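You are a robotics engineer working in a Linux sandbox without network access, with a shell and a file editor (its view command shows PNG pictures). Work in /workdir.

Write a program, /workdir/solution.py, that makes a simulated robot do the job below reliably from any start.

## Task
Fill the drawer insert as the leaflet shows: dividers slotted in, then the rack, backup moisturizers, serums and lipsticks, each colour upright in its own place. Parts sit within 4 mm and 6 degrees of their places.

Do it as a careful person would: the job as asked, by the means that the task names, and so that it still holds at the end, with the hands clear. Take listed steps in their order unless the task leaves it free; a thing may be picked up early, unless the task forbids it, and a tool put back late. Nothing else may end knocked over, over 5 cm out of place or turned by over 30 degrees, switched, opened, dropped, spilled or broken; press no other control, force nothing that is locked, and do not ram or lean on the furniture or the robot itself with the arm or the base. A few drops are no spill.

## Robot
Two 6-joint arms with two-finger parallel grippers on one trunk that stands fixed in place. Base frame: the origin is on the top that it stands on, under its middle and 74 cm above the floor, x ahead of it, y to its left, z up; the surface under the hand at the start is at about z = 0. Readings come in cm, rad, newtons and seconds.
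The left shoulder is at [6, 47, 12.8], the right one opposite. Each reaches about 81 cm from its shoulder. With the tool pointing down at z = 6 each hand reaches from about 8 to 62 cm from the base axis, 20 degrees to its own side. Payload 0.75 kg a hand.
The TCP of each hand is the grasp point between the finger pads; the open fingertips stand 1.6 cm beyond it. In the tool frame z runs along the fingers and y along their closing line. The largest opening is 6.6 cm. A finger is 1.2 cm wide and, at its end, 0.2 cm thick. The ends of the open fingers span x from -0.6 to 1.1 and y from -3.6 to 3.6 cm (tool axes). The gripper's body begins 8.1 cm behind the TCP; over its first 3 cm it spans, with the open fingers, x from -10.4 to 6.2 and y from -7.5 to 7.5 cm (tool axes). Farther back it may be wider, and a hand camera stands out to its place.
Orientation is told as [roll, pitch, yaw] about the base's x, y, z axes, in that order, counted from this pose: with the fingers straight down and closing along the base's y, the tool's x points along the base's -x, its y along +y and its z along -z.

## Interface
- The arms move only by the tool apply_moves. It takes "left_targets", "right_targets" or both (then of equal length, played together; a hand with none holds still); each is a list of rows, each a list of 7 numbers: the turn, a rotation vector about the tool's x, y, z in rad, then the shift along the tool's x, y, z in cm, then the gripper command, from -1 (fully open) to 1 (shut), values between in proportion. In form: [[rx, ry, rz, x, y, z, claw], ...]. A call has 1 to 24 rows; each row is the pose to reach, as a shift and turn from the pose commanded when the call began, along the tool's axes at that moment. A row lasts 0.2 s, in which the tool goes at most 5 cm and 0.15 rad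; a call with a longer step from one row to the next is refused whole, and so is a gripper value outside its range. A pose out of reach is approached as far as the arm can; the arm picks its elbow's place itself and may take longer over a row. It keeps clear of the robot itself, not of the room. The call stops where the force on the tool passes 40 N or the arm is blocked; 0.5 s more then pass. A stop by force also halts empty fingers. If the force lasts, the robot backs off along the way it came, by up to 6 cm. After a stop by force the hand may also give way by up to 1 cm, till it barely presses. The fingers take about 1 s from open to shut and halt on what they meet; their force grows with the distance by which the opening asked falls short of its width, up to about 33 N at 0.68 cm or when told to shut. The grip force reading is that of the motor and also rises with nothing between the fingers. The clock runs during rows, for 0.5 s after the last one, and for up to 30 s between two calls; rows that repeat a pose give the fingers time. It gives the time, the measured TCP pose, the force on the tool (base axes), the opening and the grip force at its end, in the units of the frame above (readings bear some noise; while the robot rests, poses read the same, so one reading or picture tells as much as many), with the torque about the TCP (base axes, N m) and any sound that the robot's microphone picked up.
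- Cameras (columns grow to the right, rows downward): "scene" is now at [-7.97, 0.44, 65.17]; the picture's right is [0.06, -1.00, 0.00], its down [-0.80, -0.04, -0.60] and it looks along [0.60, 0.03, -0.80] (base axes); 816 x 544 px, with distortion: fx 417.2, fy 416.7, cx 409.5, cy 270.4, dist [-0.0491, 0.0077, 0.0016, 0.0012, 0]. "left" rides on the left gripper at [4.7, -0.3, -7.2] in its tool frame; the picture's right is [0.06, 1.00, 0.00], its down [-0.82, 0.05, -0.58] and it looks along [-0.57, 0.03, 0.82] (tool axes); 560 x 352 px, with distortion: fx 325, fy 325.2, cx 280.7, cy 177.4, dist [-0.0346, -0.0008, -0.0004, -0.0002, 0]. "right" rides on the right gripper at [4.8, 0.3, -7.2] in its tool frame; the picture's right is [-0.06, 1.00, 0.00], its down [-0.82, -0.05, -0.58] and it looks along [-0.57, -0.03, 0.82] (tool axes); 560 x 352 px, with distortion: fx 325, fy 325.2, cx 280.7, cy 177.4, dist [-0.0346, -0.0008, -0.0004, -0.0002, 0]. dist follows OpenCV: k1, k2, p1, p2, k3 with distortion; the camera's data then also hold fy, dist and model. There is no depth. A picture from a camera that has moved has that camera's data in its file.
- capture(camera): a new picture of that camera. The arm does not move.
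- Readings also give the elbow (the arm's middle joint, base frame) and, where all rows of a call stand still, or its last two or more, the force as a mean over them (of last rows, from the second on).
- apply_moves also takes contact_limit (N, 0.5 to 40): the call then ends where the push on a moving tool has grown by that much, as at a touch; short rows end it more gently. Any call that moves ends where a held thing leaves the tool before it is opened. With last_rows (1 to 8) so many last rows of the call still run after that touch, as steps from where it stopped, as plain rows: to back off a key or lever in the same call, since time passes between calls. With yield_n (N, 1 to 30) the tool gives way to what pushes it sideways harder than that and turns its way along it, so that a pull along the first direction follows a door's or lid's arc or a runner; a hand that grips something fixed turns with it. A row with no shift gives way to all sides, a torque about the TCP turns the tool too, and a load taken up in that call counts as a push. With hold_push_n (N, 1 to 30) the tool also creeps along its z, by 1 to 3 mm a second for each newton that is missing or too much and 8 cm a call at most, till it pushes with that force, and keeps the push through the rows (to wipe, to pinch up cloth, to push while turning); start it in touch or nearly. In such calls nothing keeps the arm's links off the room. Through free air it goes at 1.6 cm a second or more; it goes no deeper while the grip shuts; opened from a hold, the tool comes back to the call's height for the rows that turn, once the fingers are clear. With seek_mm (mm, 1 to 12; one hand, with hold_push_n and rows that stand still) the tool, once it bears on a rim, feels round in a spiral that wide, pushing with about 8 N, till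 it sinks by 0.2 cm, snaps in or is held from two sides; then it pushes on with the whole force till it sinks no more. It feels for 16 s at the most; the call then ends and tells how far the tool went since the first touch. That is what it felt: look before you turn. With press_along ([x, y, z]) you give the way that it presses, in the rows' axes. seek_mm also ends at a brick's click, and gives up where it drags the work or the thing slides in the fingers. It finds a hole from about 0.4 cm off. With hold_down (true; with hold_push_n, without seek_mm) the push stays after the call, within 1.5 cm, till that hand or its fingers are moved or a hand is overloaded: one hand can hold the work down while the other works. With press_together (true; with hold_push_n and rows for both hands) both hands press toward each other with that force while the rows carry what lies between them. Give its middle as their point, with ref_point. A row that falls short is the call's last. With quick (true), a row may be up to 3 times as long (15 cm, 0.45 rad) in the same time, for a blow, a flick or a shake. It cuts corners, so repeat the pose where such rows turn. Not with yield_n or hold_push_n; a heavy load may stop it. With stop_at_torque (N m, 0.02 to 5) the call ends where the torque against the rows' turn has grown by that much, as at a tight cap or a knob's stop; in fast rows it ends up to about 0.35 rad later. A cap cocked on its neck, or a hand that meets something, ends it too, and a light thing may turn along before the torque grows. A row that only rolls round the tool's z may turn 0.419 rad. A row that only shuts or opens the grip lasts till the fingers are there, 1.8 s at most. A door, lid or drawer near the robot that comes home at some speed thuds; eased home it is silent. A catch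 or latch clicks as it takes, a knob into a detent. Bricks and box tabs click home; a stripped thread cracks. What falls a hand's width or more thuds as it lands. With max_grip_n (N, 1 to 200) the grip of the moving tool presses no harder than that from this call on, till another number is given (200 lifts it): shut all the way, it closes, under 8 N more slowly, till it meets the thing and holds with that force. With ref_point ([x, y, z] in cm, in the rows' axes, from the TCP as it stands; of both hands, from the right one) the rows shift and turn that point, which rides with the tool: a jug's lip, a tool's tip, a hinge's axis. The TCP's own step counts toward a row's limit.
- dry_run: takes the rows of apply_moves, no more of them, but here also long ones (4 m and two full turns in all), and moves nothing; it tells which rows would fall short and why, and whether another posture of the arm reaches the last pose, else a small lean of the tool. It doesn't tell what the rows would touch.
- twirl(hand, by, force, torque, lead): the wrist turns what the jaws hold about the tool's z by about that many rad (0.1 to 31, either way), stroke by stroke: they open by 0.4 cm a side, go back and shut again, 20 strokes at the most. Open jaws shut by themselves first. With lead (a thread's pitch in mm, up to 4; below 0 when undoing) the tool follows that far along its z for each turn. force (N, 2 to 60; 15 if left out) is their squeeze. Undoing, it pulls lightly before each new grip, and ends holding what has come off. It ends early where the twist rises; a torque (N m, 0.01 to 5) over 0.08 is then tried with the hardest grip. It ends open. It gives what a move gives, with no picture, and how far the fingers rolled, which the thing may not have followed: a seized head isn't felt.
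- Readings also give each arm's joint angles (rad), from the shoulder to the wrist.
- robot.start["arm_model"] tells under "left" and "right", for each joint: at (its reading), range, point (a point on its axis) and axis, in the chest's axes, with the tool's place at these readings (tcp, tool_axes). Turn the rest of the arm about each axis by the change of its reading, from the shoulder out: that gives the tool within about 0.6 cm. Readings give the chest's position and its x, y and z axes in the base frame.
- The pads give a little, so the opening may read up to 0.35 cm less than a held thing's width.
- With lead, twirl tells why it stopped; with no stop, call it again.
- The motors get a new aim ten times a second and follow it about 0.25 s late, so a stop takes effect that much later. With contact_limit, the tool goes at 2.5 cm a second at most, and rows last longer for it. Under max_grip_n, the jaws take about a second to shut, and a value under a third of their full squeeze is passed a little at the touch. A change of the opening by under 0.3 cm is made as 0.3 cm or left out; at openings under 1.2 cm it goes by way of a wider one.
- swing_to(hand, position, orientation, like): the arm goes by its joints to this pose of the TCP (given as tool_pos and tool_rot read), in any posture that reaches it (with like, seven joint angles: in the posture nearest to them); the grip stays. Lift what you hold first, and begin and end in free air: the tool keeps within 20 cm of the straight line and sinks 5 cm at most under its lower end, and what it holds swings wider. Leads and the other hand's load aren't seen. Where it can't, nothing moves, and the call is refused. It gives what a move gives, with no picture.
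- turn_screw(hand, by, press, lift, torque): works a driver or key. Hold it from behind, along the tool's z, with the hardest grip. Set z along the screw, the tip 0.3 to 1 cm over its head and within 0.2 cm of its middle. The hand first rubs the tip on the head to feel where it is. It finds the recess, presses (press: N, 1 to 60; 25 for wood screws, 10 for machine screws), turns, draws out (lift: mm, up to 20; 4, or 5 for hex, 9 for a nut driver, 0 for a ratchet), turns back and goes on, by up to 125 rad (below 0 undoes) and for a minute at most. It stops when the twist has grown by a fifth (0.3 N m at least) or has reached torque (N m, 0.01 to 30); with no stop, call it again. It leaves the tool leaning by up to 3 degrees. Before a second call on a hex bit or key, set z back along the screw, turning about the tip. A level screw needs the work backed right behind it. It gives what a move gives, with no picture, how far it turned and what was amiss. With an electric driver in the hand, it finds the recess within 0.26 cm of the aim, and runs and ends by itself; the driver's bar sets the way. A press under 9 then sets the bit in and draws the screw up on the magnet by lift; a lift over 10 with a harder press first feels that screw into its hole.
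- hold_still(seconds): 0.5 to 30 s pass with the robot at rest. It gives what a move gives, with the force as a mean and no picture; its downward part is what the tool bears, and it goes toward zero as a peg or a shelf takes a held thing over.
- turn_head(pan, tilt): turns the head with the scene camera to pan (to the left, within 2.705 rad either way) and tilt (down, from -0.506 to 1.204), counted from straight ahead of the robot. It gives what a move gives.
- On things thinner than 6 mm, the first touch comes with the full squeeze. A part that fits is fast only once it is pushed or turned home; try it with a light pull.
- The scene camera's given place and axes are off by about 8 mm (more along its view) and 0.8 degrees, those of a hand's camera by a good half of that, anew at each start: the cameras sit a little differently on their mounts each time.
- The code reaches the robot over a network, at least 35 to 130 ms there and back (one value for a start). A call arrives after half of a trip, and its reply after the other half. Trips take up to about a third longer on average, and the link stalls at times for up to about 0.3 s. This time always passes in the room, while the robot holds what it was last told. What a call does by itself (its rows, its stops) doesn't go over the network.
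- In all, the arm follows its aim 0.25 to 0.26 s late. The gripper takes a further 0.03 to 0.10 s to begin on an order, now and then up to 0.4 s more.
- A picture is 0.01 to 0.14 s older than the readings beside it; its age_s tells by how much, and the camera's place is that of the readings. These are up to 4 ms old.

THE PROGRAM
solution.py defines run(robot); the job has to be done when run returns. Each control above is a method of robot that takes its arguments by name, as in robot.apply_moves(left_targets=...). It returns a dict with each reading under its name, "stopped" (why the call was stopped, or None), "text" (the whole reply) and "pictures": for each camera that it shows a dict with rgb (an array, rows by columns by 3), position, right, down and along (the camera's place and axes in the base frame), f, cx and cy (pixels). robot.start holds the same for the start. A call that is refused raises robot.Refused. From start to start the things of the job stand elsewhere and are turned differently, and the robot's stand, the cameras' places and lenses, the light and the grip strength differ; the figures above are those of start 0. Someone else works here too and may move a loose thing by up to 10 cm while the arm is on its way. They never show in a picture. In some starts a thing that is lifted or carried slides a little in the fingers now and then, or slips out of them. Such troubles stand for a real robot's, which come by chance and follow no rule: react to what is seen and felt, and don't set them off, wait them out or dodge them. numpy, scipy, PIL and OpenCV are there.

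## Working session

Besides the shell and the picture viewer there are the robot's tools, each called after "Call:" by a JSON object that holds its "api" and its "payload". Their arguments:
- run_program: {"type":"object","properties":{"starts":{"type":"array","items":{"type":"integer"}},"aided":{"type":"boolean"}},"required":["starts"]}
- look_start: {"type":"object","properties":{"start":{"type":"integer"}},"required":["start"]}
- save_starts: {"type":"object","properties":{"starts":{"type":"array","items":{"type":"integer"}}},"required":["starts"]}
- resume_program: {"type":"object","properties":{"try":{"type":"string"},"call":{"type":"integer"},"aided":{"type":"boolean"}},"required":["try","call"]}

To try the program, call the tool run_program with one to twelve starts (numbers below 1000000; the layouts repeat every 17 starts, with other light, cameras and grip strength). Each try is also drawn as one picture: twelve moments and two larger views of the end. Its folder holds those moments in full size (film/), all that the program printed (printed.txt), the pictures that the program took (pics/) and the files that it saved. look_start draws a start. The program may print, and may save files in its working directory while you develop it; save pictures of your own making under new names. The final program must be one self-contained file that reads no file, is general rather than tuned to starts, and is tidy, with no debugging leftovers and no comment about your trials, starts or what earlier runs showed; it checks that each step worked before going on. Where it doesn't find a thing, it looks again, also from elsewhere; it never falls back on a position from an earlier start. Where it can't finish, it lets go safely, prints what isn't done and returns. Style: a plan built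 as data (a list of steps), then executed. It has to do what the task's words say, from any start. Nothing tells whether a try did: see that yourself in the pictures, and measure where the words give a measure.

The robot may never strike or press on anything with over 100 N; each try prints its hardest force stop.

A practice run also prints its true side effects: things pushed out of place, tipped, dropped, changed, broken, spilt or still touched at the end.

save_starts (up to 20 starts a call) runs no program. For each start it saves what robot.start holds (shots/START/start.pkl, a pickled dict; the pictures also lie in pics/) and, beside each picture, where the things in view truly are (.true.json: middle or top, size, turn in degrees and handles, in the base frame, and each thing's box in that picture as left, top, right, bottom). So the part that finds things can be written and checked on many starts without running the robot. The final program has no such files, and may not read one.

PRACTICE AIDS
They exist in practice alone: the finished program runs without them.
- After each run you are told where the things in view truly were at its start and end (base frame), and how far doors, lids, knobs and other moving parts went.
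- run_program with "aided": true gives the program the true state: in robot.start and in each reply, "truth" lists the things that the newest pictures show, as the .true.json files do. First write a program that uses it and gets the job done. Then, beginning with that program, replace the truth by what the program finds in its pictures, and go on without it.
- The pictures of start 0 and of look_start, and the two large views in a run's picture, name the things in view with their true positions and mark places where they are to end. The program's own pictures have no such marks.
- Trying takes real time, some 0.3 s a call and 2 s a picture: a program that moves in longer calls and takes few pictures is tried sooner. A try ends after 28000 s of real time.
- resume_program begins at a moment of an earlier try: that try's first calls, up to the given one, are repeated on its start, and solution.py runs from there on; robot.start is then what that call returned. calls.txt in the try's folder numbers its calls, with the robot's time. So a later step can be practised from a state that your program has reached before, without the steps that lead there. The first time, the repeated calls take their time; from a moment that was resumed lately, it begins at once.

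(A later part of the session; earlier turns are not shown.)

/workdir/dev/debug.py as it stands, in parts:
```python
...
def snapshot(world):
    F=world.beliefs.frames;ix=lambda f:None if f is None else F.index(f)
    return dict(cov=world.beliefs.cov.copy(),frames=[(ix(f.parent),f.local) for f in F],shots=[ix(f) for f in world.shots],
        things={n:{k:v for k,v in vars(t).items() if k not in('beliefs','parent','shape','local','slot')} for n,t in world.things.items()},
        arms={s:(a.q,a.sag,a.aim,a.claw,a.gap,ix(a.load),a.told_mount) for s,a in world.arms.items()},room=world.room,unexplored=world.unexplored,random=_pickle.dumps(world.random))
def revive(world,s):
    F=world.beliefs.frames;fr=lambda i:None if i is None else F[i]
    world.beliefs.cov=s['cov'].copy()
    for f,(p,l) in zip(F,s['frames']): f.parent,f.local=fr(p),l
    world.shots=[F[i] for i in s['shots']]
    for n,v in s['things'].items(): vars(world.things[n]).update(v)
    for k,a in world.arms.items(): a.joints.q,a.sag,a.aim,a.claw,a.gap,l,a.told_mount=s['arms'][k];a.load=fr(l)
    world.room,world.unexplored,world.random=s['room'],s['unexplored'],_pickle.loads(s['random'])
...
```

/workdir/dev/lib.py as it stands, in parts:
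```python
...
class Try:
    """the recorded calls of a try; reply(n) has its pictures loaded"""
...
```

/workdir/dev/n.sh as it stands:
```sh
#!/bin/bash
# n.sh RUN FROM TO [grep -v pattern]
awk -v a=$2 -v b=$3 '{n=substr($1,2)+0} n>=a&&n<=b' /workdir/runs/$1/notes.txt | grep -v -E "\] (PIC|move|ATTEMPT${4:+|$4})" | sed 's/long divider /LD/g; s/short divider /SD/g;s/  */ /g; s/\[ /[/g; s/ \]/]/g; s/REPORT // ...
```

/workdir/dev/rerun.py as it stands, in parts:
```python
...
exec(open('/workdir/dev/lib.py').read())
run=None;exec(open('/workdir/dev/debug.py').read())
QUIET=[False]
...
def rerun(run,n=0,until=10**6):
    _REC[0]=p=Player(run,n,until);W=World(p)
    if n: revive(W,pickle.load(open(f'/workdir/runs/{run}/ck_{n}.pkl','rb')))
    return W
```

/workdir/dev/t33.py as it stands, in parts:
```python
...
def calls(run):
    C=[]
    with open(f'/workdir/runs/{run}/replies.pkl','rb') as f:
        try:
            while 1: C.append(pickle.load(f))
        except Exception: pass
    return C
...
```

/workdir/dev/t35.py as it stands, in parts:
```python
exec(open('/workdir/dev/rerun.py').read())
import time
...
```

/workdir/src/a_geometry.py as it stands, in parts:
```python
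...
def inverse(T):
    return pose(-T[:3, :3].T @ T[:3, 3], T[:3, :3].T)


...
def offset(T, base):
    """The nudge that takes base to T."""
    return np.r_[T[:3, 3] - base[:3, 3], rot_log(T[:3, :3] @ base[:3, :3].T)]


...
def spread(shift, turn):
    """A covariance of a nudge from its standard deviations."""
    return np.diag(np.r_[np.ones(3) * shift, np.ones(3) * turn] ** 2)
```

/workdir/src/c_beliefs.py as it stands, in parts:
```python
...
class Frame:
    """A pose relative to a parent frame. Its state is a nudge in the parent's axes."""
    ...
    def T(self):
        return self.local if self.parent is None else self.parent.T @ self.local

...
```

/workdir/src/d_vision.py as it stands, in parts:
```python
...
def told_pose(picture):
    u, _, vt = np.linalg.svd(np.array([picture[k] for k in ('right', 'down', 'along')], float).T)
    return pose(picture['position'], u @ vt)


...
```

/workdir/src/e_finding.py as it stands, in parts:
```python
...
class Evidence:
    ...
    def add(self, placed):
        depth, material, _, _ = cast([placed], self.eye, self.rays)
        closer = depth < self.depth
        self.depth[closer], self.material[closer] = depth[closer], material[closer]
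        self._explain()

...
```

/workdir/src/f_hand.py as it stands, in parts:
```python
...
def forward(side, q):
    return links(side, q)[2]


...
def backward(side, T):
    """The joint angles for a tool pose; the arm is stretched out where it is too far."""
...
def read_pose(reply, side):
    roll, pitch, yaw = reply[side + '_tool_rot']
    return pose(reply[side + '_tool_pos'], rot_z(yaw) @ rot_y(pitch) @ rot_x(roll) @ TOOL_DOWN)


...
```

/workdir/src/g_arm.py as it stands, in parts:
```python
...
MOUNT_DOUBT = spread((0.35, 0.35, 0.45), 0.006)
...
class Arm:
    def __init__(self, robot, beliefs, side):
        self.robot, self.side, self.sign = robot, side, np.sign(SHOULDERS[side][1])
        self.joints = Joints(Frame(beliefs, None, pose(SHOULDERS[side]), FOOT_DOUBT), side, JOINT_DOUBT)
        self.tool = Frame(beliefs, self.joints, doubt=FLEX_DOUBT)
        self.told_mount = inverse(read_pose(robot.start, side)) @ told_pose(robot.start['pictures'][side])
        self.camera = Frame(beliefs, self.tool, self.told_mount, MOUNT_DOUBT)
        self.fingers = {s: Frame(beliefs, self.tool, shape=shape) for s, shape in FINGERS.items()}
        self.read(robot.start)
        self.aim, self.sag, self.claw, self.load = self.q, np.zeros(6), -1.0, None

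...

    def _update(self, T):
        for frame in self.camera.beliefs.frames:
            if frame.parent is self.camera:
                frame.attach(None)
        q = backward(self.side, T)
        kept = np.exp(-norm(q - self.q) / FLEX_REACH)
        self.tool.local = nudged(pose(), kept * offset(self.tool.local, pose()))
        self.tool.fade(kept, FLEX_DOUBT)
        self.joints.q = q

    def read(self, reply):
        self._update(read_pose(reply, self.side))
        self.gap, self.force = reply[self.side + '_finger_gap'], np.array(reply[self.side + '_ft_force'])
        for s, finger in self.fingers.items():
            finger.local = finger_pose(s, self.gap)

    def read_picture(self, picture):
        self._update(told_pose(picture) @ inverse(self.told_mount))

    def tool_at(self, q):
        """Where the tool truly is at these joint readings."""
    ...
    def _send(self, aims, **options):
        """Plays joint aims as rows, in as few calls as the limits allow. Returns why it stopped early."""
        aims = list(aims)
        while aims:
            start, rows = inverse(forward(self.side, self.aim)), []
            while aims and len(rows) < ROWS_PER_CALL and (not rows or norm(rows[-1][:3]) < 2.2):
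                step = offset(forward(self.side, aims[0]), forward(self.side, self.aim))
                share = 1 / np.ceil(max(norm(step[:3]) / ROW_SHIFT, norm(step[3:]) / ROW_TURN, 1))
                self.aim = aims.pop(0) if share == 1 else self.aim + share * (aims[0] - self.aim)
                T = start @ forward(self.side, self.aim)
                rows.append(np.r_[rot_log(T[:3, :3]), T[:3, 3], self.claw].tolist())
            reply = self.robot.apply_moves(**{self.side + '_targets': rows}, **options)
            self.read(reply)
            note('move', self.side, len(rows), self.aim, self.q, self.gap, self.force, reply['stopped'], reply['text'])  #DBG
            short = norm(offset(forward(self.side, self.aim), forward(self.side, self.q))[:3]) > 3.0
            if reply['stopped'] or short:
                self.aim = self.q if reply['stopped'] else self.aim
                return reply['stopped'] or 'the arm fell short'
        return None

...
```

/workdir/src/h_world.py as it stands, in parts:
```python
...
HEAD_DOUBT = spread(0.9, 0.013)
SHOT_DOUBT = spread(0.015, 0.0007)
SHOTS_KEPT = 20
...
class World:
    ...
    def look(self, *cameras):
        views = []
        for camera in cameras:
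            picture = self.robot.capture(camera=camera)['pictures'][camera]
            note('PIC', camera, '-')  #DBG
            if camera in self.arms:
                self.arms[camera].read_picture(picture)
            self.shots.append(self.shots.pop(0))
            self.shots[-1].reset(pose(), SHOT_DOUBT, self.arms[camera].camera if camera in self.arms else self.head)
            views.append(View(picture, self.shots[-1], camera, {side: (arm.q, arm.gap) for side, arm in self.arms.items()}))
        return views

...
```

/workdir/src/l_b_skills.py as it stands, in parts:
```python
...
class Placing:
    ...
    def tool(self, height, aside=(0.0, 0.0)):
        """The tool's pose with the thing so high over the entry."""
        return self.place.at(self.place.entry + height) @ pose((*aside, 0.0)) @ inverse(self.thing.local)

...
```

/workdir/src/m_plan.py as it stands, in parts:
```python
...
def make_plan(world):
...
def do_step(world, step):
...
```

```bash
cd /workdir; bash dev/n.sh 013_start0 46 1000 'SETTLE|WATCH' | sed 's/ insert \[.*//' | head -50; bash dev/n.sh 013_start0 59 100 'REPORT|AGAIN|DOWN' | cut -c1-90
```

```text
[48] hover LD1 b-t [.14 -.17 -.19] true [25.2, 5.4, 2.3] -90.0 0
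[52] REACHED [.079 .036 -.016 .002 .007 .001]
[53] GRIPPED LD1 .31 [-.002 .005 -.046 .002 .008 -.001]
[55] POST now .301 .04
[55] POST [.154 .175 .184 .189 .192 .209 .216 .216 .222 .24 .247 .248]
[59] above LD1 off [.11 -.06 4.68] [.8 -.4 -.1] b-t [.09 -.07 -.03] true [42.6, 5.4, 7.8] -90.0 1
[66] above LD1 off [.12 -.22 3.46] [-.1 -.6 -.] b-t [.1 -.01 .05] true [42.6, 5.2, 6.5] -90.0 0
[68] DOWN [-.028 -.108 -.06 -.009 -.002 -.] [6.1 -6.7 4.9]
[71] down LD1 off [.05 -.38 2.17] [-3. -.3 .] b-t [.03 .01 -.03] true [42.6, 5.1, 5.3] -90.0 3
[71] AGAIN
[75] down LD1 off [.02 -.24 4.12] [-. -.2 .] b-t [.11 -.03 .02] true [42.5, 5.2, 7.2] -90.0 1
[81] above LD1 off [.08 -.2 3.41] [.1 -.5 .2] b-t [.05 .01 .] true [42.6, 5.2, 6.5] -90.0 1
[83] DOWN [-.019 .012 .099 -.002 -. .001] [6.9 -7.2 5.6]
[86] down LD1 off [.09 -.23 2.32] [-2.2 -.4 .3] b-t [.06 .03 .02] true [42.6, 5.2, 5.4] -90.0 2
[86] AGAIN
[90] down LD1 off [.01 -.23 4.18] [-.4 .3 -.1] b-t [.11 -.02 -.01] true [42.5, 5.2, 7.3] -90.0 1
[94] above LD1 off [.19 -.17 3.47] [.1 -. .] b-t [.07 .04 .07] true [42.7, 5.2, 6.5] -90.0 1
[96] DOWN [.008 -.124 .247 -.006 -. -.001] [16.8 -19.3 3.5]
[99] down LD1 off [.21 -.36 2.5] [-1.7 -.4 -.] b-t [.08 -.01 -.01] true [42.7, 5.1, 5.6] -90.0 2
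[99] AGAIN
[103] down LD1 off [-.01 -.27 4.11] [-.1 .3 -.1] b-t [.09 .04 .01] true [42.5, 5.1, 7.2] -90.0 1
[107] above LD1 off [-.05 -.22 3.31] [-.1 .1 .] b-t [.04 -.01 .01] true [42.5, 5.2, 6.4] -90.0 1
[111] DOWN [.018 .003 .574 -.003 -.001 .003] [16.7 -18.6 7.8]
[114] down LD1 off [.03 -.22 2.78] [-.3 -.4 .] b-t [.1 -. -.02] true [42.5, 5.2, 5.9] -90.0 1
[114] AGAIN
[118] down LD1 off [.16 -.17 4.2] [-.3 .1 .] b-t [.04 .04 .] true [42.7, 5.2, 7.3] -90.0 1
[126] above LD1 off [.2 -.4 3.72] [-.5 -.6 .1] b-t [.07 .02 .02] true [42.7, 5.0, 6.8] -90.0 1
[129] DOWN [.046 -.077 .057 -.006 -. -.003] [20.5 -24.1 2.]
[132] down LD1 off [.09 -.51 2.36] [-2.3 -.5 .1] b-t [.06 -.04 .06] true [42.6, 5.0, 5.4] -90.0 2
[132] AGAIN
[136] down LD1 off [.14 -.3 4.25] [-.4 .7 -.2] b-t [.04 .02 .05] true [42.7, 5.1, 7.3] -90.0 1
[144] above LD1 off [.08 -.1 3.39] [-.1 -.1 -.] b-t [.05 .01 -.01] true [42.6, 5.3, 6.5] -90.0 1
[147] DOWN [.117 -.156 .635 -.008 -.005 -.001] [18.6 -21.2 5.2]
[150] down LD1 off [.19 -.25 2.86] [-.2 -.6 .] b-t [.05 -.04 .06] true [42.7, 5.2, 5.9] -90.0 0
[150] AGAIN
[154] down LD1 off [.18 -.43 4.84] [-.8 -.3 .1] b-t [.06 -.01 .04] true [42.7, 5.0, 7.9] -90.0 1
[160] above LD1 off [.16 -.17 3.28] [.3 .1 .1] b-t [.04 .03 -.02] true [42.7, 5.2, 6.4] -90.0 1
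[163] DOWN [.054 -.07 .168 -.006 -.002 -.005] [17.9 -21.6 2.7]
[166] down LD1 off [.29 -.36 2.42] [-2.1 -.5 -.2] b-t [.05 .01 .03] true [42.8, 5.1, 5.5] -90.0 2
[166] AGAIN
[170] down LD1 off [.19 -.46 4.42] [-.5 -.1 -.4] b-t [.08 -.04 .02] true [42.7, 5.0, 7.5] -90.0 1
[174] above LD1 off [-.25 -.07 3.43] [-.1 -.2 -.] b-t [.03 .04 .04] true [42.3, 5.3, 6.5] -90.0 1
[176] DOWN [.078 -.103 .143 -.006 -.001 .001] [19.3 -24.1 2.1]
[179] down LD1 off [-.07 -.38 2.36] [-2.3 -.1 .1] b-t [-. -.01 .06] true [42.5, 5.1, 5.4] -90.0 2
[179] AGAIN
[183] down LD1 off [.07 -.2 5.36] [-1.4 -1. -.4] b-t [.04 .04 .06] true [42.6, 5.2, 8.4] -90.0 1
[183] TROUBLE the LD1 does not go in
[183] CHECKPOINT end cpu 83.104
[59] WATCH LD1 .62(136)/.59(182)/.59(79) all .71 moved 4.071
[59] WATCH LD1 .62(136)/.62(177)/.59(80) all .71 moved 3.401
[59] SETTLE .164 1.477 [1. -1. -1. -8. 1. 2.]
[60] SETTLE .198 .252 [1. -10. 10. -11. -5. .]
[61] SETTLE .123 .109 [2. -13. 16. -12. -11. -1.]
[62] SETTLE .131 .164 [1. -12. 13. -10. -8. 1.]
[63] SETTLE .079 .095 [1. -12. 13. -10. -8. .]
[66] WATCH LD1 .63(137)/.62(182)/.57(72) all .68 moved 1.933
[66] WATCH LD1 .62(137)/.62(180)/.56(74) all .69 moved 1.882
[66] SETTLE .261 .077 [1. -12. 13. -10. -8. .]
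[67] SETTLE .077 .036 [1. -12. 14. -9. -9. .]
[71] WATCH LD1 .67(324)/.64(184)/.59(69) all .70 moved 1.352
[71] WATCH LD1 .60(134)/.65(185)/.60(69) all .70 moved 1.237
[75] WATCH LD1 .60(135)/.61(181)/.60(75) all .71 moved 1.015
[75] WATCH LD1 .61(135)/.61(180)/.60(75) all .71 moved .977
[75] SETTLE .247 .722 [1. -12. 14. -9. -9. .]
[76] SETTLE .125 .05 [. -14. 17. -8. -8. -3.]
[77] SETTLE .139 .434 [1. -15. 13. -8. -7. -2.]
[78] SETTLE .088 .115 [1. -13. 11. -10. -5. -1.]
[81] WATCH LD1 .61(134)/.63(184)/.56(74) all .69 moved 1.278
[81] WATCH LD1 .60(134)/.63(184)/.55(74) all .69 moved 1.061
[81] SETTLE .234 .036 [1. -13. 11. -10. -5. -1.]
[82] SETTLE .071 .179 [2. -14. 13. -11. -7. 1.]
[86] WATCH LD1 .61(134)/.65(179)/.58(71) all .70 moved 1.194
[86] WATCH LD1 .62(134)/.64(178)/.59(72) all .70 moved .958
[90] WATCH LD1 .66(310)/.61(183)/.62(75) all .72 moved .927
[90] WATCH LD1 .65(318)/.60(179)/.62(76) all .71 moved 1.07
[90] SETTLE .253 .879 [2. -14. 13. -11. -7. 1.]
[91] SETTLE .079 .082 [1. -12. 13. -11. -8. -1.]
[94] WATCH LD1 .60(135)/.63(179)/.55(72) all .70 moved .896
[94] WATCH LD1 .59(135)/.61(178)/.56(73) all .69 moved 1.076
[94] SETTLE .199 .086 [1. -12. 13. -11. -8. -1.]
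[95] SETTLE .076 .029 [1. -13. 15. -11. -9. -.]
[99] WATCH LD1 .58(134)/.62(188)/.54(72) all .70 moved 1.135
[99] WATCH LD1 .59(135)/.61(188)/.54(72) all .70 moved 1.019
```

```bash
cd /workdir; export OMP_NUM_THREADS=1; cat > dev/t36.py <<'E'
exec(open('/workdir/dev/rerun.py').read())
QUIET[0]=True
W=rerun('013_start0',45,135)
_r=report
def report(world,label,thing,base=None,seat=None):
    a=world.arms['left']
    if base is None: return
    d=offset(inverse(base.T)@thing.T,seat)
    print(_REC[0].n,label,'off',d[:3].round(2),'read',forward('left',a.q)[:3,3].round(2),'tool',a.tool.T[:3,3].round(2),'local',thing.local[:3,3].round(2),'flex',a.tool.local[:3,3].round(2),'ins',world.insert.T[:3,3].round(2),'q',a.q)
try: do_step(W,make_plan(W)[0])
except End as e: print(e)
E
python3 dev/t36.py
```

```text
59 above off [ 0.11 -0.06  4.68] read [42.8   6.33  8.69] tool [42.89  5.84  8.77] local [-0.48  0.02  2.33] flex [-0.04 -0.08 -0.04] ins [39.9   5.46  0.96] q [-0.836  0.809  0.779  0.001  1.601  0.682]
66 above off [ 0.12 -0.22  3.46] read [42.84  6.19  7.47] tool [42.88  5.7   7.54] local [-0.46  0.03  2.34] flex [-0.03 -0.11 -0.03] ins [39.9   5.46  0.97] q [-0.833  0.809  0.821 -0.01   1.551  0.685]
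71 down off [ 0.05 -0.38  2.17] read [42.79  6.1   6.16] tool [42.83  5.6   6.21] local [-0.5   0.03  2.29] flex [-0.03 -0.1  -0.02] ins [39.91  5.46  0.97] q [-0.831  0.816  0.852 -0.02   1.513  0.687]
75 down off [ 0.02 -0.24  4.12] read [42.74  6.14  8.11] tool [42.8   5.63  8.17] local [-0.52  0.04  2.28] flex [-0.04 -0.08 -0.03] ins [39.9   5.47  0.96] q [-0.843  0.86   0.705  0.013  1.66   0.673]
81 above off [ 0.08 -0.2   3.41] read [42.81  6.19  7.41] tool [42.84  5.66  7.46] local [-0.51  0.04  2.29] flex [-0.04 -0.1  -0.02] ins [39.91  5.47  0.96] q [-0.843  0.861  0.727  0.018  1.637  0.671]
86 down off [ 0.09 -0.23  2.32] read [42.82  6.18  6.31] tool [42.85  5.66  6.34] local [-0.54  0.05  2.25] flex [-0.04 -0.09 -0.01] ins [39.91  5.46  0.96] q [-0.841  0.865  0.757  0.011  1.604  0.673]
90 down off [ 0.01 -0.23  4.18] read [42.77  6.12  8.19] tool [42.79  5.6   8.21] local [-0.56  0.05  2.24] flex [-0.05 -0.09 -0.02] ins [39.9   5.47  0.96] q [-0.849  0.91   0.611  0.029  1.737  0.675]
94 above off [ 0.19 -0.17  3.47] read [42.94  6.18  7.48] tool [42.95  5.66  7.51] local [-0.57  0.05  2.25] flex [-0.05 -0.1  -0.03] ins [39.9   5.47  0.96] q [-0.849  0.914  0.626  0.038  1.719  0.673]
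99 down off [ 0.21 -0.36  2.5 ] read [42.96  6.01  6.46] tool [42.96  5.49  6.51] local [-0.59  0.05  2.22] flex [-0.03 -0.1  -0.04] ins [39.9   5.45  0.96] q [-0.85   0.915  0.659  0.035  1.679  0.671]
103 down off [-0.01 -0.27  4.11] read [42.75  6.05  8.1 ] tool [42.77  5.51  8.11] local [-0.58  0.05  2.2 ] flex [-0.07 -0.08 -0.02] ins [39.89  5.46  0.96] q [-0.856  0.952  0.535  0.048  1.794  0.672]
107 above off [-0.05 -0.22  3.31] read [42.72  6.11  7.3 ] tool [42.72  5.55  7.31] local [-0.58  0.04  2.2 ] flex [-0.07 -0.09 -0.02] ins [39.9   5.46  0.96] q [-0.858  0.935  0.593  0.052  1.749  0.667]
114 down off [ 0.03 -0.22  2.78] read [42.77  6.13  6.76] tool [42.78  5.58  6.8 ] local [-0.61  0.05  2.21] flex [-0.05 -0.08 -0.04] ins [39.9   5.46  0.96] q [-0.858  0.929  0.624  0.055  1.72   0.663]
118 down off [ 0.16 -0.17  4.2 ] read [42.91  6.12  8.22] tool [42.93  5.59  8.23] local [-0.59  0.05  2.22] flex [-0.05 -0.07 -0.02] ins [39.9   5.46  0.96] q [-0.855  0.962  0.512  0.053  1.808  0.673]
126 above off [ 0.2  -0.4   3.72] read [42.9   5.92  7.77] tool [42.95  5.39  7.78] local [-0.6   0.05  2.25] flex [-0.04 -0.04 -0.01] ins [39.91  5.46  0.96] q [-0.86   0.951  0.548  0.059  1.773  0.665]
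132 down off [ 0.09 -0.51  2.36] read [42.82  5.89  6.3 ] tool [42.85  5.35  6.35] local [-0.67  0.06  2.18] flex [-0.04 -0.06 -0.05] ins [39.91  5.46  0.96] q [-0.86   0.956  0.588  0.056  1.736  0.665]
end
```

```bash
cd /workdir; export OMP_NUM_THREADS=1; cat > dev/t37.py <<'E'
exec(open('/workdir/dev/lib.py').read())
for run in sys.argv[1:]:
  t=Try(run);s=t.calls[0][2];out={}
  mount={a:inverse(read_pose(s,a))@told_pose(s['pictures'][a]) for a in('left','right')}
  last=None
  for n,(nm,kw,r) in enumerate(t.calls):
    if 'left_tool_pos' in r and n: last=r;ln=n
    if nm=='capture' and kw['camera']!='scene' and last and n>45 and n==ln+1:
        a=kw['camera'];d=offset(told_pose(r['pictures'][a])@inverse(mount[a]),read_pose(last,a))
        out.setdefault(a,[]).append(d)
        if n<110 and run==sys.argv[1]: print(n,a,d,last[a+'_tool_pos'],r['pictures'][a]['position'])
  for a,d in out.items(): print(run,a,np.mean(d,0),np.std(d,0))
E
python3 dev/t37.py 013_start0 013_start19 013_start20 013_start26 013_start5; python3 - <<'E'
exec(open('/workdir/dev/lib.py').read())
t=Try('013_start0');s=t.calls[0][2]
print({k:v for k,v in s.items() if 'tool' in k}); print({k:v for k,v in s['pictures']['left'].items()})
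E
```

```text
47 left [ 0.089 -0.251  0.018  0.    -0.003  0.002] [25.42, 6.83, 7.73] [24.97 11.21 15.07]
57 left [ 0.063 -0.208  0.004 -0.    -0.001 -0.001] [42.74, 6.54, 8.69] [42.35 10.87 16.08]
64 left [ 0.109 -0.226 -0.02   0.    -0.002 -0.   ] [42.73, 6.42, 7.49] [42.4  10.84 14.79]
69 left [ 0.085 -0.212 -0.003  0.001 -0.002  0.   ] [42.7, 6.31, 6.16] [42.39 10.79 13.45]
73 left [ 0.078 -0.207  0.004  0.001 -0.002  0.   ] [42.66, 6.35, 8.11] [42.38 10.42 15.66]
79 left [ 0.063 -0.235 -0.086  0.002  0.     0.   ] [42.75, 6.42, 7.5] [42.42 10.44 14.97]
84 left [ 0.1   -0.22   0.001 -0.    -0.002  0.001] [42.72, 6.4, 6.31] [42.47 10.47 13.85]
88 left [ 0.117 -0.219  0.04   0.001 -0.003 -0.001] [42.65, 6.34, 8.15] [42.51 10.14 15.88]
92 left [ 0.083 -0.225 -0.006  0.    -0.001  0.001] [42.86, 6.41, 7.49] [42.63 10.15 15.2 ]
97 left [ 0.107 -0.234  0.     0.001 -0.002  0.   ] [42.85, 6.24, 6.46] [42.63 10.02 14.15]
101 left [ 0.07  -0.198  0.073 -0.001 -0.003  0.   ] [42.68, 6.25, 8.03] [42.5   9.84 15.91]
105 left [ 0.086 -0.21   0.001 -0.001 -0.002 -0.   ] [42.63, 6.32, 7.3] [42.41  9.89 15.11]
013_start0 left [ 0.082 -0.215 -0.008  0.    -0.002  0.   ] [0.019 0.018 0.029 0.001 0.001 0.001]
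013_start19 left [ 0.132 -0.042 -0.006 -0.002  0.     0.   ] [0.073 0.019 0.025 0.001 0.001 0.001]
013_start19 right [ 0.026  0.001 -0.023 -0.     0.001  0.001] [0.018 0.028 0.027 0.001 0.001 0.001]
013_start20 left [-0.086 -0.015 -0.019  0.002 -0.001 -0.001] [0.07  0.041 0.045 0.001 0.001 0.001]
013_start20 right [-0.012 -0.028  0.016 -0.001  0.001  0.   ] [0.022 0.024 0.033 0.002 0.001 0.001]
013_start26 left [-0.062 -0.154 -0.014  0.    -0.001  0.   ] [0.012 0.018 0.027 0.001 0.001 0.001]
013_start5 left [-0.117 -0.015  0.039 -0.001  0.     0.001] [0.071 0.038 0.027 0.001 0.001 0.001]
013_start5 right [-0.001 -0.013  0.005 -0.     0.001  0.001] [0.03  0.019 0.025 0.001 0.001 0.001]
{'left_tool_pos': [35.4, 36.4, 27.77], 'left_tool_rot': [0.007, 0.012, 0.0], 'right_tool_pos': [35.07, -4.2, 22.23], 'right_tool_rot': [-0.014, 0.011, 0.004]}
{'position': array([30.65, 35.92, 35.02]), 'right': array([-0.058,  0.998,  0.007]), 'down': array([0.823, 0.044, 0.566]), 'along': array([ 0.565,  0.038, -0.825]), 'f': 325.0, 'cx': 280.7, 'cy': 177.4, 'fy': 325.2, 'dist': array([-0.035, -0.001, -0.   , -0.   ,  0.   ]), 'model': 'radial', 'age_s': 0.024}
```

```bash
cd /workdir; export OMP_NUM_THREADS=1; cat > dev/t37.py <<'E'
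exec(open('/workdir/dev/lib.py').read())
for run in sys.argv[1:]:
  t=Try(run);s=t.calls[0][2];out={}
  mount={a:inverse(read_pose(s,a))@told_pose(s['pictures'][a]) for a in('left','right')}
  last=None
  for n,(nm,kw,r) in enumerate(t.calls):
    if 'left_tool_pos' in r and n: last=r;ln=n
    if nm=='capture' and kw['camera']!='scene' and last:
        a=kw['camera'];T=read_pose(last,a);M=inverse(T)@told_pose(r['pictures'][a])
        out.setdefault(a,[]).append(np.r_[M[:3,3],1000*offset(M,mount[a])[3:],T[:3,:3].ravel()])
  for a,d in out.items():
    d=np.array(d);print(run,a,'start',mount[a][:3,3],'mean',np.mean(d,0)[:6],'sd',np.std(d,0)[:6])
    R=d[:,6:].reshape(-1,3,3);A=np.concatenate([np.c_[np.eye(3),r.T] for r in R]);x=np.linalg.lstsq(A,d[:,:3].ravel(),rcond=None)[0]
    print('   tool const',x[:3],'base const',x[3:],'res',np.std(A@x-d[:,:3].ravel()).round(3),'first',d[:3,:3].ravel())
E
python3 dev/t37.py 013_start0 013_start19 013_start20 013_start26 013_start5
```

```text
013_start0 left start [ 4.837 -0.43  -7.196] mean [ 4.643 -0.389 -7.214 -1.732 -0.086 -0.732] sd [0.06  0.029 0.028 0.821 0.838 0.987]
   tool const [ 4.755 -0.3   -7.147] base const [-0.064 -0.147  0.057] res 0.023 first [ 4.683 -0.429 -7.178  4.674 -0.443 -7.204  4.667 -0.436 -7.183]
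013_start0 right start [ 4.708  0.328 -7.204] mean [ 4.703  0.278 -7.191  0.697  1.449 -0.53 ] sd [0.016 0.014 0.015 0.727 0.785 0.671]
   tool const [ 4.741  0.285 -7.15 ] base const [0.024 0.007 0.053] res 0.012 first [ 4.707  0.259 -7.207  4.736  0.279 -7.217  4.738  0.265 -7.217]
013_start19 left start [ 4.664 -0.374 -7.202] mean [ 4.634 -0.237 -7.175 -0.111 -1.642 -0.765] sd [0.032 0.075 0.035 0.926 1.1   0.773]
   tool const [ 4.747 -0.282 -7.138] base const [ 0.077 -0.119  0.055] res 0.019 first [ 4.592 -0.317 -7.215  4.586 -0.303 -7.205  4.606 -0.327 -7.218]
013_start19 right start [ 4.758  0.328 -7.213] mean [ 4.715  0.293 -7.183 -1.604  0.448 -0.419] sd [0.02  0.023 0.022 1.169 1.018 0.865]
   tool const [ 4.742  0.285 -7.149] base const [0.    0.027 0.041] res 0.018 first [ 4.698  0.271 -7.189  4.692  0.28  -7.229  4.731  0.301 -7.199]
013_start20 left start [ 4.876 -0.194 -7.234] mean [ 4.851 -0.337 -7.231 -2.617  0.388  1.525] sd [0.053 0.083 0.036 0.933 0.709 0.744]
   tool const [ 4.753 -0.28  -7.151] base const [-0.129  0.101  0.047] res 0.021 first [ 4.913 -0.304 -7.213  4.901 -0.34  -7.178  4.908 -0.333 -7.168]
013_start20 right start [ 4.748  0.259 -7.163] mean [ 4.753  0.267 -7.203 -0.426  2.198  0.234] sd [0.027 0.022 0.025 0.935 0.839 0.888]
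   tool const [ 4.753  0.291 -7.154] base const [ 0.013 -0.038  0.043] res 0.021 first [ 4.764  0.229 -7.197  4.77   0.263 -7.197  4.778  0.257 -7.187]
013_start26 left start [ 4.861 -0.318 -7.195] mean [ 4.733 -0.39  -7.201 -0.585  0.011 -0.659] sd [0.05  0.022 0.025 1.131 0.955 0.593]
   tool const [ 4.759 -0.273 -7.165] base const [-0.118 -0.06   0.03 ] res 0.017 first [ 4.781 -0.419 -7.194  4.783 -0.383 -7.208  4.797 -0.403 -7.194]
013_start26 right start [ 4.733  0.277 -7.192] mean [ 4.747  0.261 -7.174  0.504 -0.403 -2.221] sd [0.019 0.018 0.009 0.573 0.616 0.78 ]
   tool const [ 4.766  0.289 -7.153] base const [ 0.027 -0.015  0.028] res 0.014 first [ 4.737  0.232 -7.178  4.754  0.26  -7.187  4.748  0.252 -7.177]
013_start5 left start [ 4.839 -0.205 -7.169] mean [ 4.815 -0.34  -7.207  0.368 -1.002 -0.784] sd [0.036 0.064 0.03  0.946 0.95  0.588]
   tool const [ 4.747 -0.282 -7.156] base const [-0.088  0.083  0.032] res 0.02 first [ 4.857 -0.294 -7.197  4.857 -0.28  -7.197  4.829 -0.259 -7.167]
013_start5 right start [ 4.754  0.263 -7.171] mean [ 4.751  0.268 -7.178 -0.25  -0.01  -0.538] sd [0.025 0.026 0.024 1.09  1.028 0.804]
   tool const [ 4.753  0.282 -7.124] base const [-0.003 -0.03   0.053] res 0.02 first [ 4.758  0.249 -7.178  4.772  0.239 -7.188  4.77   0.299 -7.197]
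```

```bash
cd /workdir; export OMP_NUM_THREADS=1; python3 - <<'E'
def sub(f,a,b):
    s=open(f).read();assert a in s,(f,a);open(f,'w').write(s.replace(a,b,1))
sub('src/g_arm.py',"""        self.told_mount = inverse(read_pose(robot.start, side)) @ told_pose(robot.start['pictures'][side])
        self.camera = Frame(beliefs, self.tool, self.told_mount, MOUNT_DOUBT)
""","""        mount = inverse(read_pose(robot.start, side)) @ told_pose(robot.start['pictures'][side])
        self.camera = Frame(beliefs, self.tool, mount, MOUNT_DOUBT)
""")
sub('src/g_arm.py',"""    def _update(self, T):
        for""","""    def read(self, reply):
        for""")
sub('src/g_arm.py',"q = backward(self.side, T)","q = backward(self.side, read_pose(reply, self.side))")
sub('src/g_arm.py',"""        self.joints.q = q

    def read(self, reply):
        self._update(read_pose(reply, self.side))
""","""        self.joints.q = q
""")
sub('src/g_arm.py',"""    def read_picture(self, picture):
        self._update(told_pose(picture) @ inverse(self.told_mount))

""","")
sub('src/h_world.py',"""            if camera in self.arms:
                self.arms[camera].read_picture(picture)
""","")
sub('src/h_world.py',"SHOT_DOUBT = spread(0.015, 0.0007)","SHOT_DOUBT = spread(0.025, 0.001)")
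sub('dev/debug.py',"ix(a.load),a.told_mount)","ix(a.load),None)")
sub('dev/debug.py',"l,a.told_mount=s","l,_=s")
E
for r in 26 20 5; do n=$(grep -m1 "TROUBLE.*fell" runs/013_start$r/notes.txt | sed 's/\[\([0-9]*\)\].*/\1/'); echo "== $r $n"; grep -E "^\[($((n-2))|$((n-1))|$n)\]" runs/013_start$r/notes.txt | grep -v -E "PIC|CHECK" | cut -c1-230 | tail -6; done; python3 - <<'E'
exec(open('/workdir/dev/lib.py').read())
for run in ('013_start26','013_start20','013_start5'):
  t=Try(run);k=0
  for n,(nm,kw,r) in enumerate(t.calls):
    x=r.get('text','').split('\ntime')[0]
    if nm=='apply_moves' and len(x)>60 and k<4: print(run,n,x[:420].replace('\n',' | '));k+=1
E
```

```text
== 26 184
[182] move left 8 [-0.899  1.179  0.172  0.15   2.024  0.709] [-0.887  1.096  0.293  0.155  1.986  0.71 ] 0.34 [ 8.1 -8.7 -3.2] None
[182] SETTLE 0.921 0.459 [ -9.  30. -30.  -3.  30.   4.]
[183] move left 9 [-0.899  1.179  0.172  0.149  2.024  0.708] [-0.888  1.048  0.351  0.151  1.96   0.703] 0.34 [-10.   12.2  -1.7] None
[183] SETTLE 0.94 1.301 [ -8.  30. -30.  -2.  30.   5.]
[184] move left 8 [-0.899  1.168  0.195  0.15   2.012  0.708] [-0.888  1.031  0.369  0.156  1.952  0.701] 0.34 [-2.9  3.7  3.1] None
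[184] TROUBLE the left arm was stopped: the arm fell short
== 20 750
[748] move right 13 [ 1.1    0.585  1.338  0.56  -0.011  0.04 ] [ 1.101  0.578  1.33  -2.341  0.006  2.937] 1.76 [1.3 0.  3.3] None
[748] SETTLE 3.697 6.627 [  0.   2.  -0.  30.  -4. -30.]
[749] move right 9 [ 1.102  0.588  1.332  0.559 -0.014  0.021] [ 1.105  0.571  1.33  -2.415  0.009  3.01 ] 1.76 [ 4.5  7.7 -6.8] None
[749] SETTLE 3.666 7.223 [  0.   4.  -2.  30.  -8. -30.]
[750] move right 9 [ 1.101  0.59   1.33   0.559 -0.018  0.021] [ 1.112  0.529  1.324 -2.283  0.012  2.897] 1.76 [ 1.8  4.9 -5.3] None
[750] TROUBLE the right arm was stopped: the arm fell short
== 5 410
[408] SETTLE 0.27 1.377 [-12.  30.  18.   4. -30. -14.]
[409] move left 8 [ 0.11  -0.423  2.576 -0.286  1.246  2.387] [ 0.138 -0.5    2.525 -0.276  1.358  2.417] 6.6 [-0.6  1.   6. ] None
[409] SETTLE 0.586 1.441 [-18.  30.  30.  -2. -30. -21.]
[410] move left 8 [ 0.104 -0.423  2.588 -0.292  1.246  2.379] [ 0.132 -0.51   2.527 -0.279  1.377  2.415] 6.6 [0.3 1.2 5.6] None
[410] TROUBLE the left arm was stopped: the arm fell short
[410] MOVE blue jar 4.788 4.788 ('left', array([0.384, 0.   , 5.181]), array([45.687,  9.11 ,  1.718]))
013_start26 1 time: 2.5 | left_tool_pos: [22.94, 42.57, 28.07] | left_tool_rot: [-0.009, -0.019, -0.269] | left_ft_force: [5.4, -2.5, 5.9] | left_moment: [0.09, 0.01, 0.07] | left_finger_gap: 6.59 | left_grip_force: 0.1 | left_joint angles: [0.244, -0.599, 0.0, 1.93, 0.01, 1.792, -0.023] | left_elbow: [-5.58, 49.9, 40.89] | right_tool_pos: [35.06, -3.6, 22.59] | right_tool_rot: [-0.012, 0.009, 0.005] | right_ft_force: [-2.5, -4.2, -0.5] | right_moment: [
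013_start26 2 time: 6.0 | left_tool_pos: [22.92, 42.57, 27.96] | left_tool_rot: [-0.011, -0.016, -0.268] | left_ft_force: [4.4, -1.5, 4.5] | left_moment: [0.13, 0.19, 0.04] | left_finger_gap: 6.59 | left_grip_force: 0.1 | left_joint angles: [0.244, -0.6, 0.0, 1.934, 0.01, 1.791, -0.023] | left_elbow: [-5.7, 49.89, 40.93] | right_tool_pos: [22.65, -42.48, 28.0] | right_tool_rot: [0.014, -0.018, 0.269] | right_ft_force: [6.2, 2.4, 7.2] | right_moment: [-0.
013_start26 7 time: 14.1 | left_tool_pos: [30.01, 19.66, 21.84] | left_tool_rot: [0.001, 0.012, -0.831] | left_ft_force: [-7.2, 7.4, -4.2] | left_moment: [0.14, 0.2, -0.05] | left_finger_gap: 6.59 | left_grip_force: 0.1 | left_joint angles: [0.852, 0.023, 0.0, 1.576, -0.002, 1.555, 0.019] | left_elbow: [10.4, 41.98, 42.69] | right_tool_pos: [22.6, -42.51, 27.9] | right_tool_rot: [0.014, -0.016, 0.267] | right_ft_force: [3.8, 2.4, 4.1] | right_moment: [0.
013_start26 9 time: 15.5 | left_tool_pos: [30.06, 19.6, 21.86] | left_tool_rot: [0.002, 0.009, -0.829] | left_ft_force: [-5.7, 6.9, -3.8] | left_mean force: [-6.02, 7.85, -3.71] | left_moment: [0.13, 0.22, -0.03] | left_finger_gap: 4.3 | left_grip_force: 0.1 | left_joint angles: [0.852, 0.023, 0.0, 1.574, -0.002, 1.553, 0.021] | left_elbow: [10.4, 41.98, 42.69] | right_tool_pos: [22.6, -42.53, 27.88] | right_tool_rot: [0.014, -0.016, 0.267] | right_ft_fo
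013_start20 1 time: 2.2 | left_tool_pos: [22.79, 42.53, 28.02] | left_tool_rot: [-0.007, -0.017, -0.265] | left_ft_force: [5.6, -1.8, 5.5] | left_moment: [0.06, -0.3, 0.08] | left_finger_gap: 6.6 | left_grip_force: 0.2 | left_joint angles: [0.251, -0.602, 0.0, 1.934, 0.007, 1.794, -0.012] | left_elbow: [-5.7, 49.97, 40.9] | right_tool_pos: [34.75, -6.3, 22.29] | right_tool_rot: [-0.014, 0.011, 0.002] | right_ft_force: [0.9, -0.1, -0.2] | right_moment: [-
013_start20 2 time: 5.7 | left_tool_pos: [22.71, 42.54, 27.98] | left_tool_rot: [-0.009, -0.014, -0.265] | left_ft_force: [4.8, -2.5, 3.3] | left_moment: [0.05, -0.27, 0.06] | left_finger_gap: 6.6 | left_grip_force: 0.0 | left_joint angles: [0.251, -0.604, 0.0, 1.937, 0.009, 1.794, -0.012] | left_elbow: [-5.79, 50.01, 40.91] | right_tool_pos: [22.82, -42.56, 28.14] | right_tool_rot: [0.012, -0.023, 0.268] | right_ft_force: [6.3, 1.8, 7.3] | right_moment:
013_start20 7 time: 13.9 | left_tool_pos: [29.58, 18.54, 21.99] | left_tool_rot: [0.003, 0.014, -0.853] | left_ft_force: [-6.6, 8.0, -3.8] | left_moment: [0.14, 0.24, -0.04] | left_finger_gap: 6.6 | left_grip_force: 0.1 | left_joint angles: [0.881, 0.044, 0.0, 1.546, -0.003, 1.567, 0.026] | left_elbow: [10.6, 41.41, 42.5] | right_tool_pos: [22.7, -42.59, 28.02] | right_tool_rot: [0.012, -0.021, 0.269] | right_ft_force: [3.3, 1.8, 3.3] | right_moment: [0.
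013_start20 9 time: 15.4 | left_tool_pos: [29.7, 18.45, 22.02] | left_tool_rot: [0.005, 0.007, -0.854] | left_ft_force: [-2.3, 2.8, -0.6] | left_mean force: [-2.87, 4.06, -1.0] | left_moment: [0.14, 0.27, -0.02] | left_finger_gap: 4.29 | left_grip_force: 0.0 | left_joint angles: [0.881, 0.044, 0.0, 1.545, -0.005, 1.56, 0.026] | left_elbow: [10.6, 41.41, 42.5] | right_tool_pos: [22.69, -42.59, 28.01] | right_tool_rot: [0.012, -0.021, 0.269] | right_ft_for
013_start5 1 time: 2.3 | left_tool_pos: [22.66, 42.44, 28.11] | left_tool_rot: [-0.007, -0.019, -0.267] | left_ft_force: [7.1, -2.9, 6.6] | left_moment: [-0.17, -0.27, 0.02] | left_finger_gap: 6.6 | left_grip_force: 0.1 | left_joint angles: [0.258, -0.607, 0.0, 1.934, 0.007, 1.796, -0.009] | left_elbow: [-5.79, 50.11, 40.8] | right_tool_pos: [33.9, -9.7, 22.33] | right_tool_rot: [-0.012, 0.009, 0.002] | right_ft_force: [4.9, 5.1, 4.4] | right_moment: [-
013_start5 2 time: 5.5 | left_tool_pos: [22.61, 42.46, 28.04] | left_tool_rot: [-0.007, -0.018, -0.267] | left_ft_force: [5.1, -2.6, 4.4] | left_moment: [-0.16, -0.22, 0.0] | left_finger_gap: 6.6 | left_grip_force: 0.1 | left_joint angles: [0.258, -0.607, 0.0, 1.937, 0.007, 1.796, -0.009] | left_elbow: [-5.79, 50.11, 40.8] | right_tool_pos: [22.66, -42.57, 28.01] | right_tool_rot: [0.011, -0.014, 0.265] | right_ft_force: [5.5, 2.5, 4.8] | right_moment: 
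013_start5 7 time: 13.7 | left_tool_pos: [30.16, 19.1, 22.15] | left_tool_rot: [0.003, 0.009, -0.832] | left_ft_force: [-7.8, 8.3, -3.6] | left_moment: [0.25, 0.22, 0.01] | left_finger_gap: 6.6 | left_grip_force: 0.0 | left_joint angles: [0.859, 0.038, 0.0, 1.546, -0.003, 1.567, 0.026] | left_elbow: [10.59, 41.61, 42.61] | right_tool_pos: [22.53, -42.62, 27.96] | right_tool_rot: [0.01, -0.012, 0.265] | right_ft_force: [4.4, 1.7, 2.3] | right_moment: [0.
013_start5 9 time: 15.0 | left_tool_pos: [30.21, 19.01, 22.14] | left_tool_rot: [0.003, 0.009, -0.832] | left_ft_force: [-7.3, 8.5, -4.5] | left_mean force: [-7.25, 8.92, -4.52] | left_moment: [0.21, 0.32, -0.04] | left_finger_gap: 4.29 | left_grip_force: 0.1 | left_joint angles: [0.859, 0.042, 0.0, 1.543, -0.003, 1.566, 0.026] | left_elbow: [10.71, 41.6, 42.52] | right_tool_pos: [22.52, -42.62, 27.95] | right_tool_rot: [0.01, -0.012, 0.265] | right_ft_
```

```bash
cd /workdir; export OMP_NUM_THREADS=1; bash dev/n.sh 013_start20 722 748 | cut -c1-170; echo; grep -E "^\[(40[3-9]|41[0-3])\]" runs/013_start5/notes.txt | grep -v -E "PIC" | cut -c1-170 | head -24; python3 - <<'E'
exec(open('/workdir/dev/lib.py').read())
for run in ('013_start26','013_start20','013_start5'):
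  t=Try(run);seen=set()
  for n,(nm,kw,r) in enumerate(t.calls):
    for l in r.get('text','').split('\n'):
        if not l.startswith(('time','left_','right_','chest','head pan')) and nm!='capture' and n and l[:25] not in seen: seen.add(l[:25]);print(run,n,l[:300])
E
```

```text
[722] SETTLE .137 .03 [3. . . 4. -3. 6.]
[723] SETTLE .121 .009 [2. -2. 4. 7. -6. 4.]
[724] SETTLE .085 .038 [2. -1. 2. 3. -5. 7.]
[727] WATCH red lipstick .67(131)/.72(57)/.60(3) all .65 moved 2.029
[727] WATCH red lipstick .68(128)/.74(57)/.55(3) all .65 moved 1.973
[727] above red lipstick off [.05 .27 4.] [.4 .1 .] b-t [.25 .12 .04] true [32.9, 16.1, 10.1] 34.0 2 insert [39.8, 5.5, 2.8] -90.0
[727] SETTLE .09 .003 [2. -1. 2. 3. -5. 7.]
[728] DOWN [.081 -.024 .091 -.001 -.001 -.004] [1.8 1.8 4.2]
[731] WATCH red lipstick .65(119)/.81(32)/.36(2) all .64 moved 1.87
[731] WATCH red lipstick .65(119)/.82(33)/.37(2) all .64 moved 1.854
[731] down red lipstick off [. .1 2.87] [. .2 -.2] b-t [.23 .09 .02] true [33.0, 16.1, 9.0] 33.0 2 insert [39.8, 5.5, 2.8] -90.0
[732] DOWN [.085 .124 .758 .012 -.005 -.] [-.1 -.4 9.5]
[735] WATCH red lipstick .65(33)/.84(12)/.76(2) all .64 moved 2.527
[735] WATCH red lipstick .64(33)/.70(12)/.99(1) all .64 moved 2.352
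[735] down red lipstick off [.08 .05 .84] [-.5 -.1 .1] b-t [.2 .18 .03] true [33.1, 16.1, 6.9] 33.0 2 insert [39.8, 5.5, 2.8] -90.0
[735] AGAIN
[739] WATCH red lipstick .71(38)/.75(17)/.00(0) all .65 moved 3.425
[739] WATCH red lipstick .65(41)/.75(18)/.00(0) all .65 moved 3.02
[739] down red lipstick off [-.22 .08 3.96] [.8 1.9 -.4] b-t [.14 .02 -.21] true [33.1, 16.0, 10.2] 33.0 3 insert [39.8, 5.5, 2.8] -90.0
[739] SETTLE .297 .073 [2. -1. 2. 3. -5. 7.]
[740] SETTLE 1.254 1.78 [-2. 2. 2. 27. -5. -17.]
[741] SETTLE 1.181 1.549 [. 1. 2. 18. -5. -10.]
[742] SETTLE 1.294 1.63 [-. 1. 2. 15. -4. -5.]
[743] SETTLE 1.263 1.625 [-1. 1. 1. 16. -2. -7.]
[747] WATCH red lipstick .68(24)/.48(24)/.20(8) all .64 moved 3.389
[747] WATCH red lipstick .73(19)/.48(23)/.29(6) all .65 moved 2.392
[747] above red lipstick off [1.15 -.19 5.55] [3.7 -10.1 -4.9] b-t [-.05 .04 -.49] true [33.7, 16.6, 11.8] 28.0 11 insert [39.8, 5.5, 2.8] -90.0
[747] SETTLE 1.218 1.797 [-. 2. . 12. -. -3.]
[748] SETTLE 3.697 6.627 [. 2. -. 30. -4. -30.]

[403] WATCH green jar 0.89(69)/0.51(41)/0.56(27) all 0.67 moved 1.927
[403] REPORT left green jar off seat [ 0.03 -0.07  0.12] [-0.2  0.1  0. ] sd [0.03 0.03 0.02] belief-truth [ 0.03 -0.    0.07] true [46.0, -5.2, 4.2] -65.0 0 insert [39.7
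[403] CHECKPOINT pink jar cpu 159.402
[403] MOVE pink jar 5.813 5.813 ('left', array([0.217, 0.   , 5.233]), array([45.704,  2.015,  1.704]))
[404] move left 21 [ 0.135 -0.537  2.498 -0.288  1.397  2.386] [ 0.128 -0.537  2.497 -0.295  1.389  2.385] 6.6 [ 9.3  0.1 -0.3] None
[406] WATCH pink jar 0.81(83)/0.80(51) all 0.81 moved 1.263
[406] REPORT hover pink jar belief-truth [-0.05  0.12  0.19] true [20.5, 43.8, 3.3] 163.0 0 insert [39.7, 5.5, 2.8] -90.0
[407] move left 2 [ 0.135 -0.537  2.498 -0.288  1.397  2.386] [ 0.132 -0.537  2.498 -0.296  1.392  2.388] 6.6 [5.5 1.  1.2] None
[407] SETTLE 0.254 2.812 [ 1. -6.  5. -3. -6.  3.]
[408] move left 9 [ 0.124 -0.459  2.563 -0.293  1.27   2.403] [ 0.143 -0.512  2.535 -0.296  1.338  2.424] 6.6 [ 0.5 -0.5  6.8] None
[408] SETTLE 0.27 1.377 [-12.  30.  18.   4. -30. -14.]
[409] move left 8 [ 0.11  -0.423  2.576 -0.286  1.246  2.387] [ 0.138 -0.5    2.525 -0.276  1.358  2.417] 6.6 [-0.6  1.   6. ] None
[409] SETTLE 0.586 1.441 [-18.  30.  30.  -2. -30. -21.]
[410] move left 8 [ 0.104 -0.423  2.588 -0.292  1.246  2.379] [ 0.132 -0.51   2.527 -0.279  1.377  2.415] 6.6 [0.3 1.2 5.6] None
[410] TROUBLE the left arm was stopped: the arm fell short
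[410] CHECKPOINT blue jar cpu 160.79
[410] MOVE blue jar 4.788 4.788 ('left', array([0.384, 0.   , 5.181]), array([45.687,  9.11 ,  1.718]))
[411] move left 24 [-0.216 -0.058  1.959 -0.138  1.07   0.429] [-0.22  -0.123  1.916 -0.146  1.168  0.452] 6.6 [-9.4  2.4 -3.5] None
[411] TROUBLE the left arm was stopped: the arm fell short
[411] CHECKPOINT white jar cpu 161.996
[411] MOVE white jar 4.751 4.751 ('left', array([0.384, 0.   , 5.181]), array([45.667, 16.21 ,  1.729]))
[412] move left 8 [ 0.109 -0.5    2.458 -0.071  0.977  0.159] [ 0.144 -0.55   2.386 -0.104  1.094  0.242] 6.6 [8.5 0.9 3.6] None
[412] TROUBLE the left arm was stopped: the arm fell short
[412] CHECKPOINT teal serum cpu 163.077
013_start26 1 left joints allow a turn about the tool's z of: [2.967, -2.967]
013_start26 2 right joints allow a turn about the tool's z of: [2.967, -2.967]
013_start26 174 left hand out of reach, approached as far as the arm can: row 2 (row 2: the arm is stretched; short by 1.0 cm and 0.0 rad)
013_start20 1 left joints allow a turn about the tool's z of: [2.967, -2.967]
013_start20 2 right joints allow a turn about the tool's z of: [2.967, -2.967]
013_start20 749 right hand out of reach, approached as far as the arm can: row 2 (row 2: the arm can't take that pose from this posture; short by 1.1 cm and 0.017 rad)
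013_start5 1 left joints allow a turn about the tool's z of: [2.967, -2.967]
013_start5 2 right joints allow a turn about the tool's z of: [2.967, -2.967]
013_start5 408 left hand out of reach, approached as far as the arm can: row 3 (row 3: the arm would meet the robot's body; short by 0.5 cm and 0.0 rad)
```

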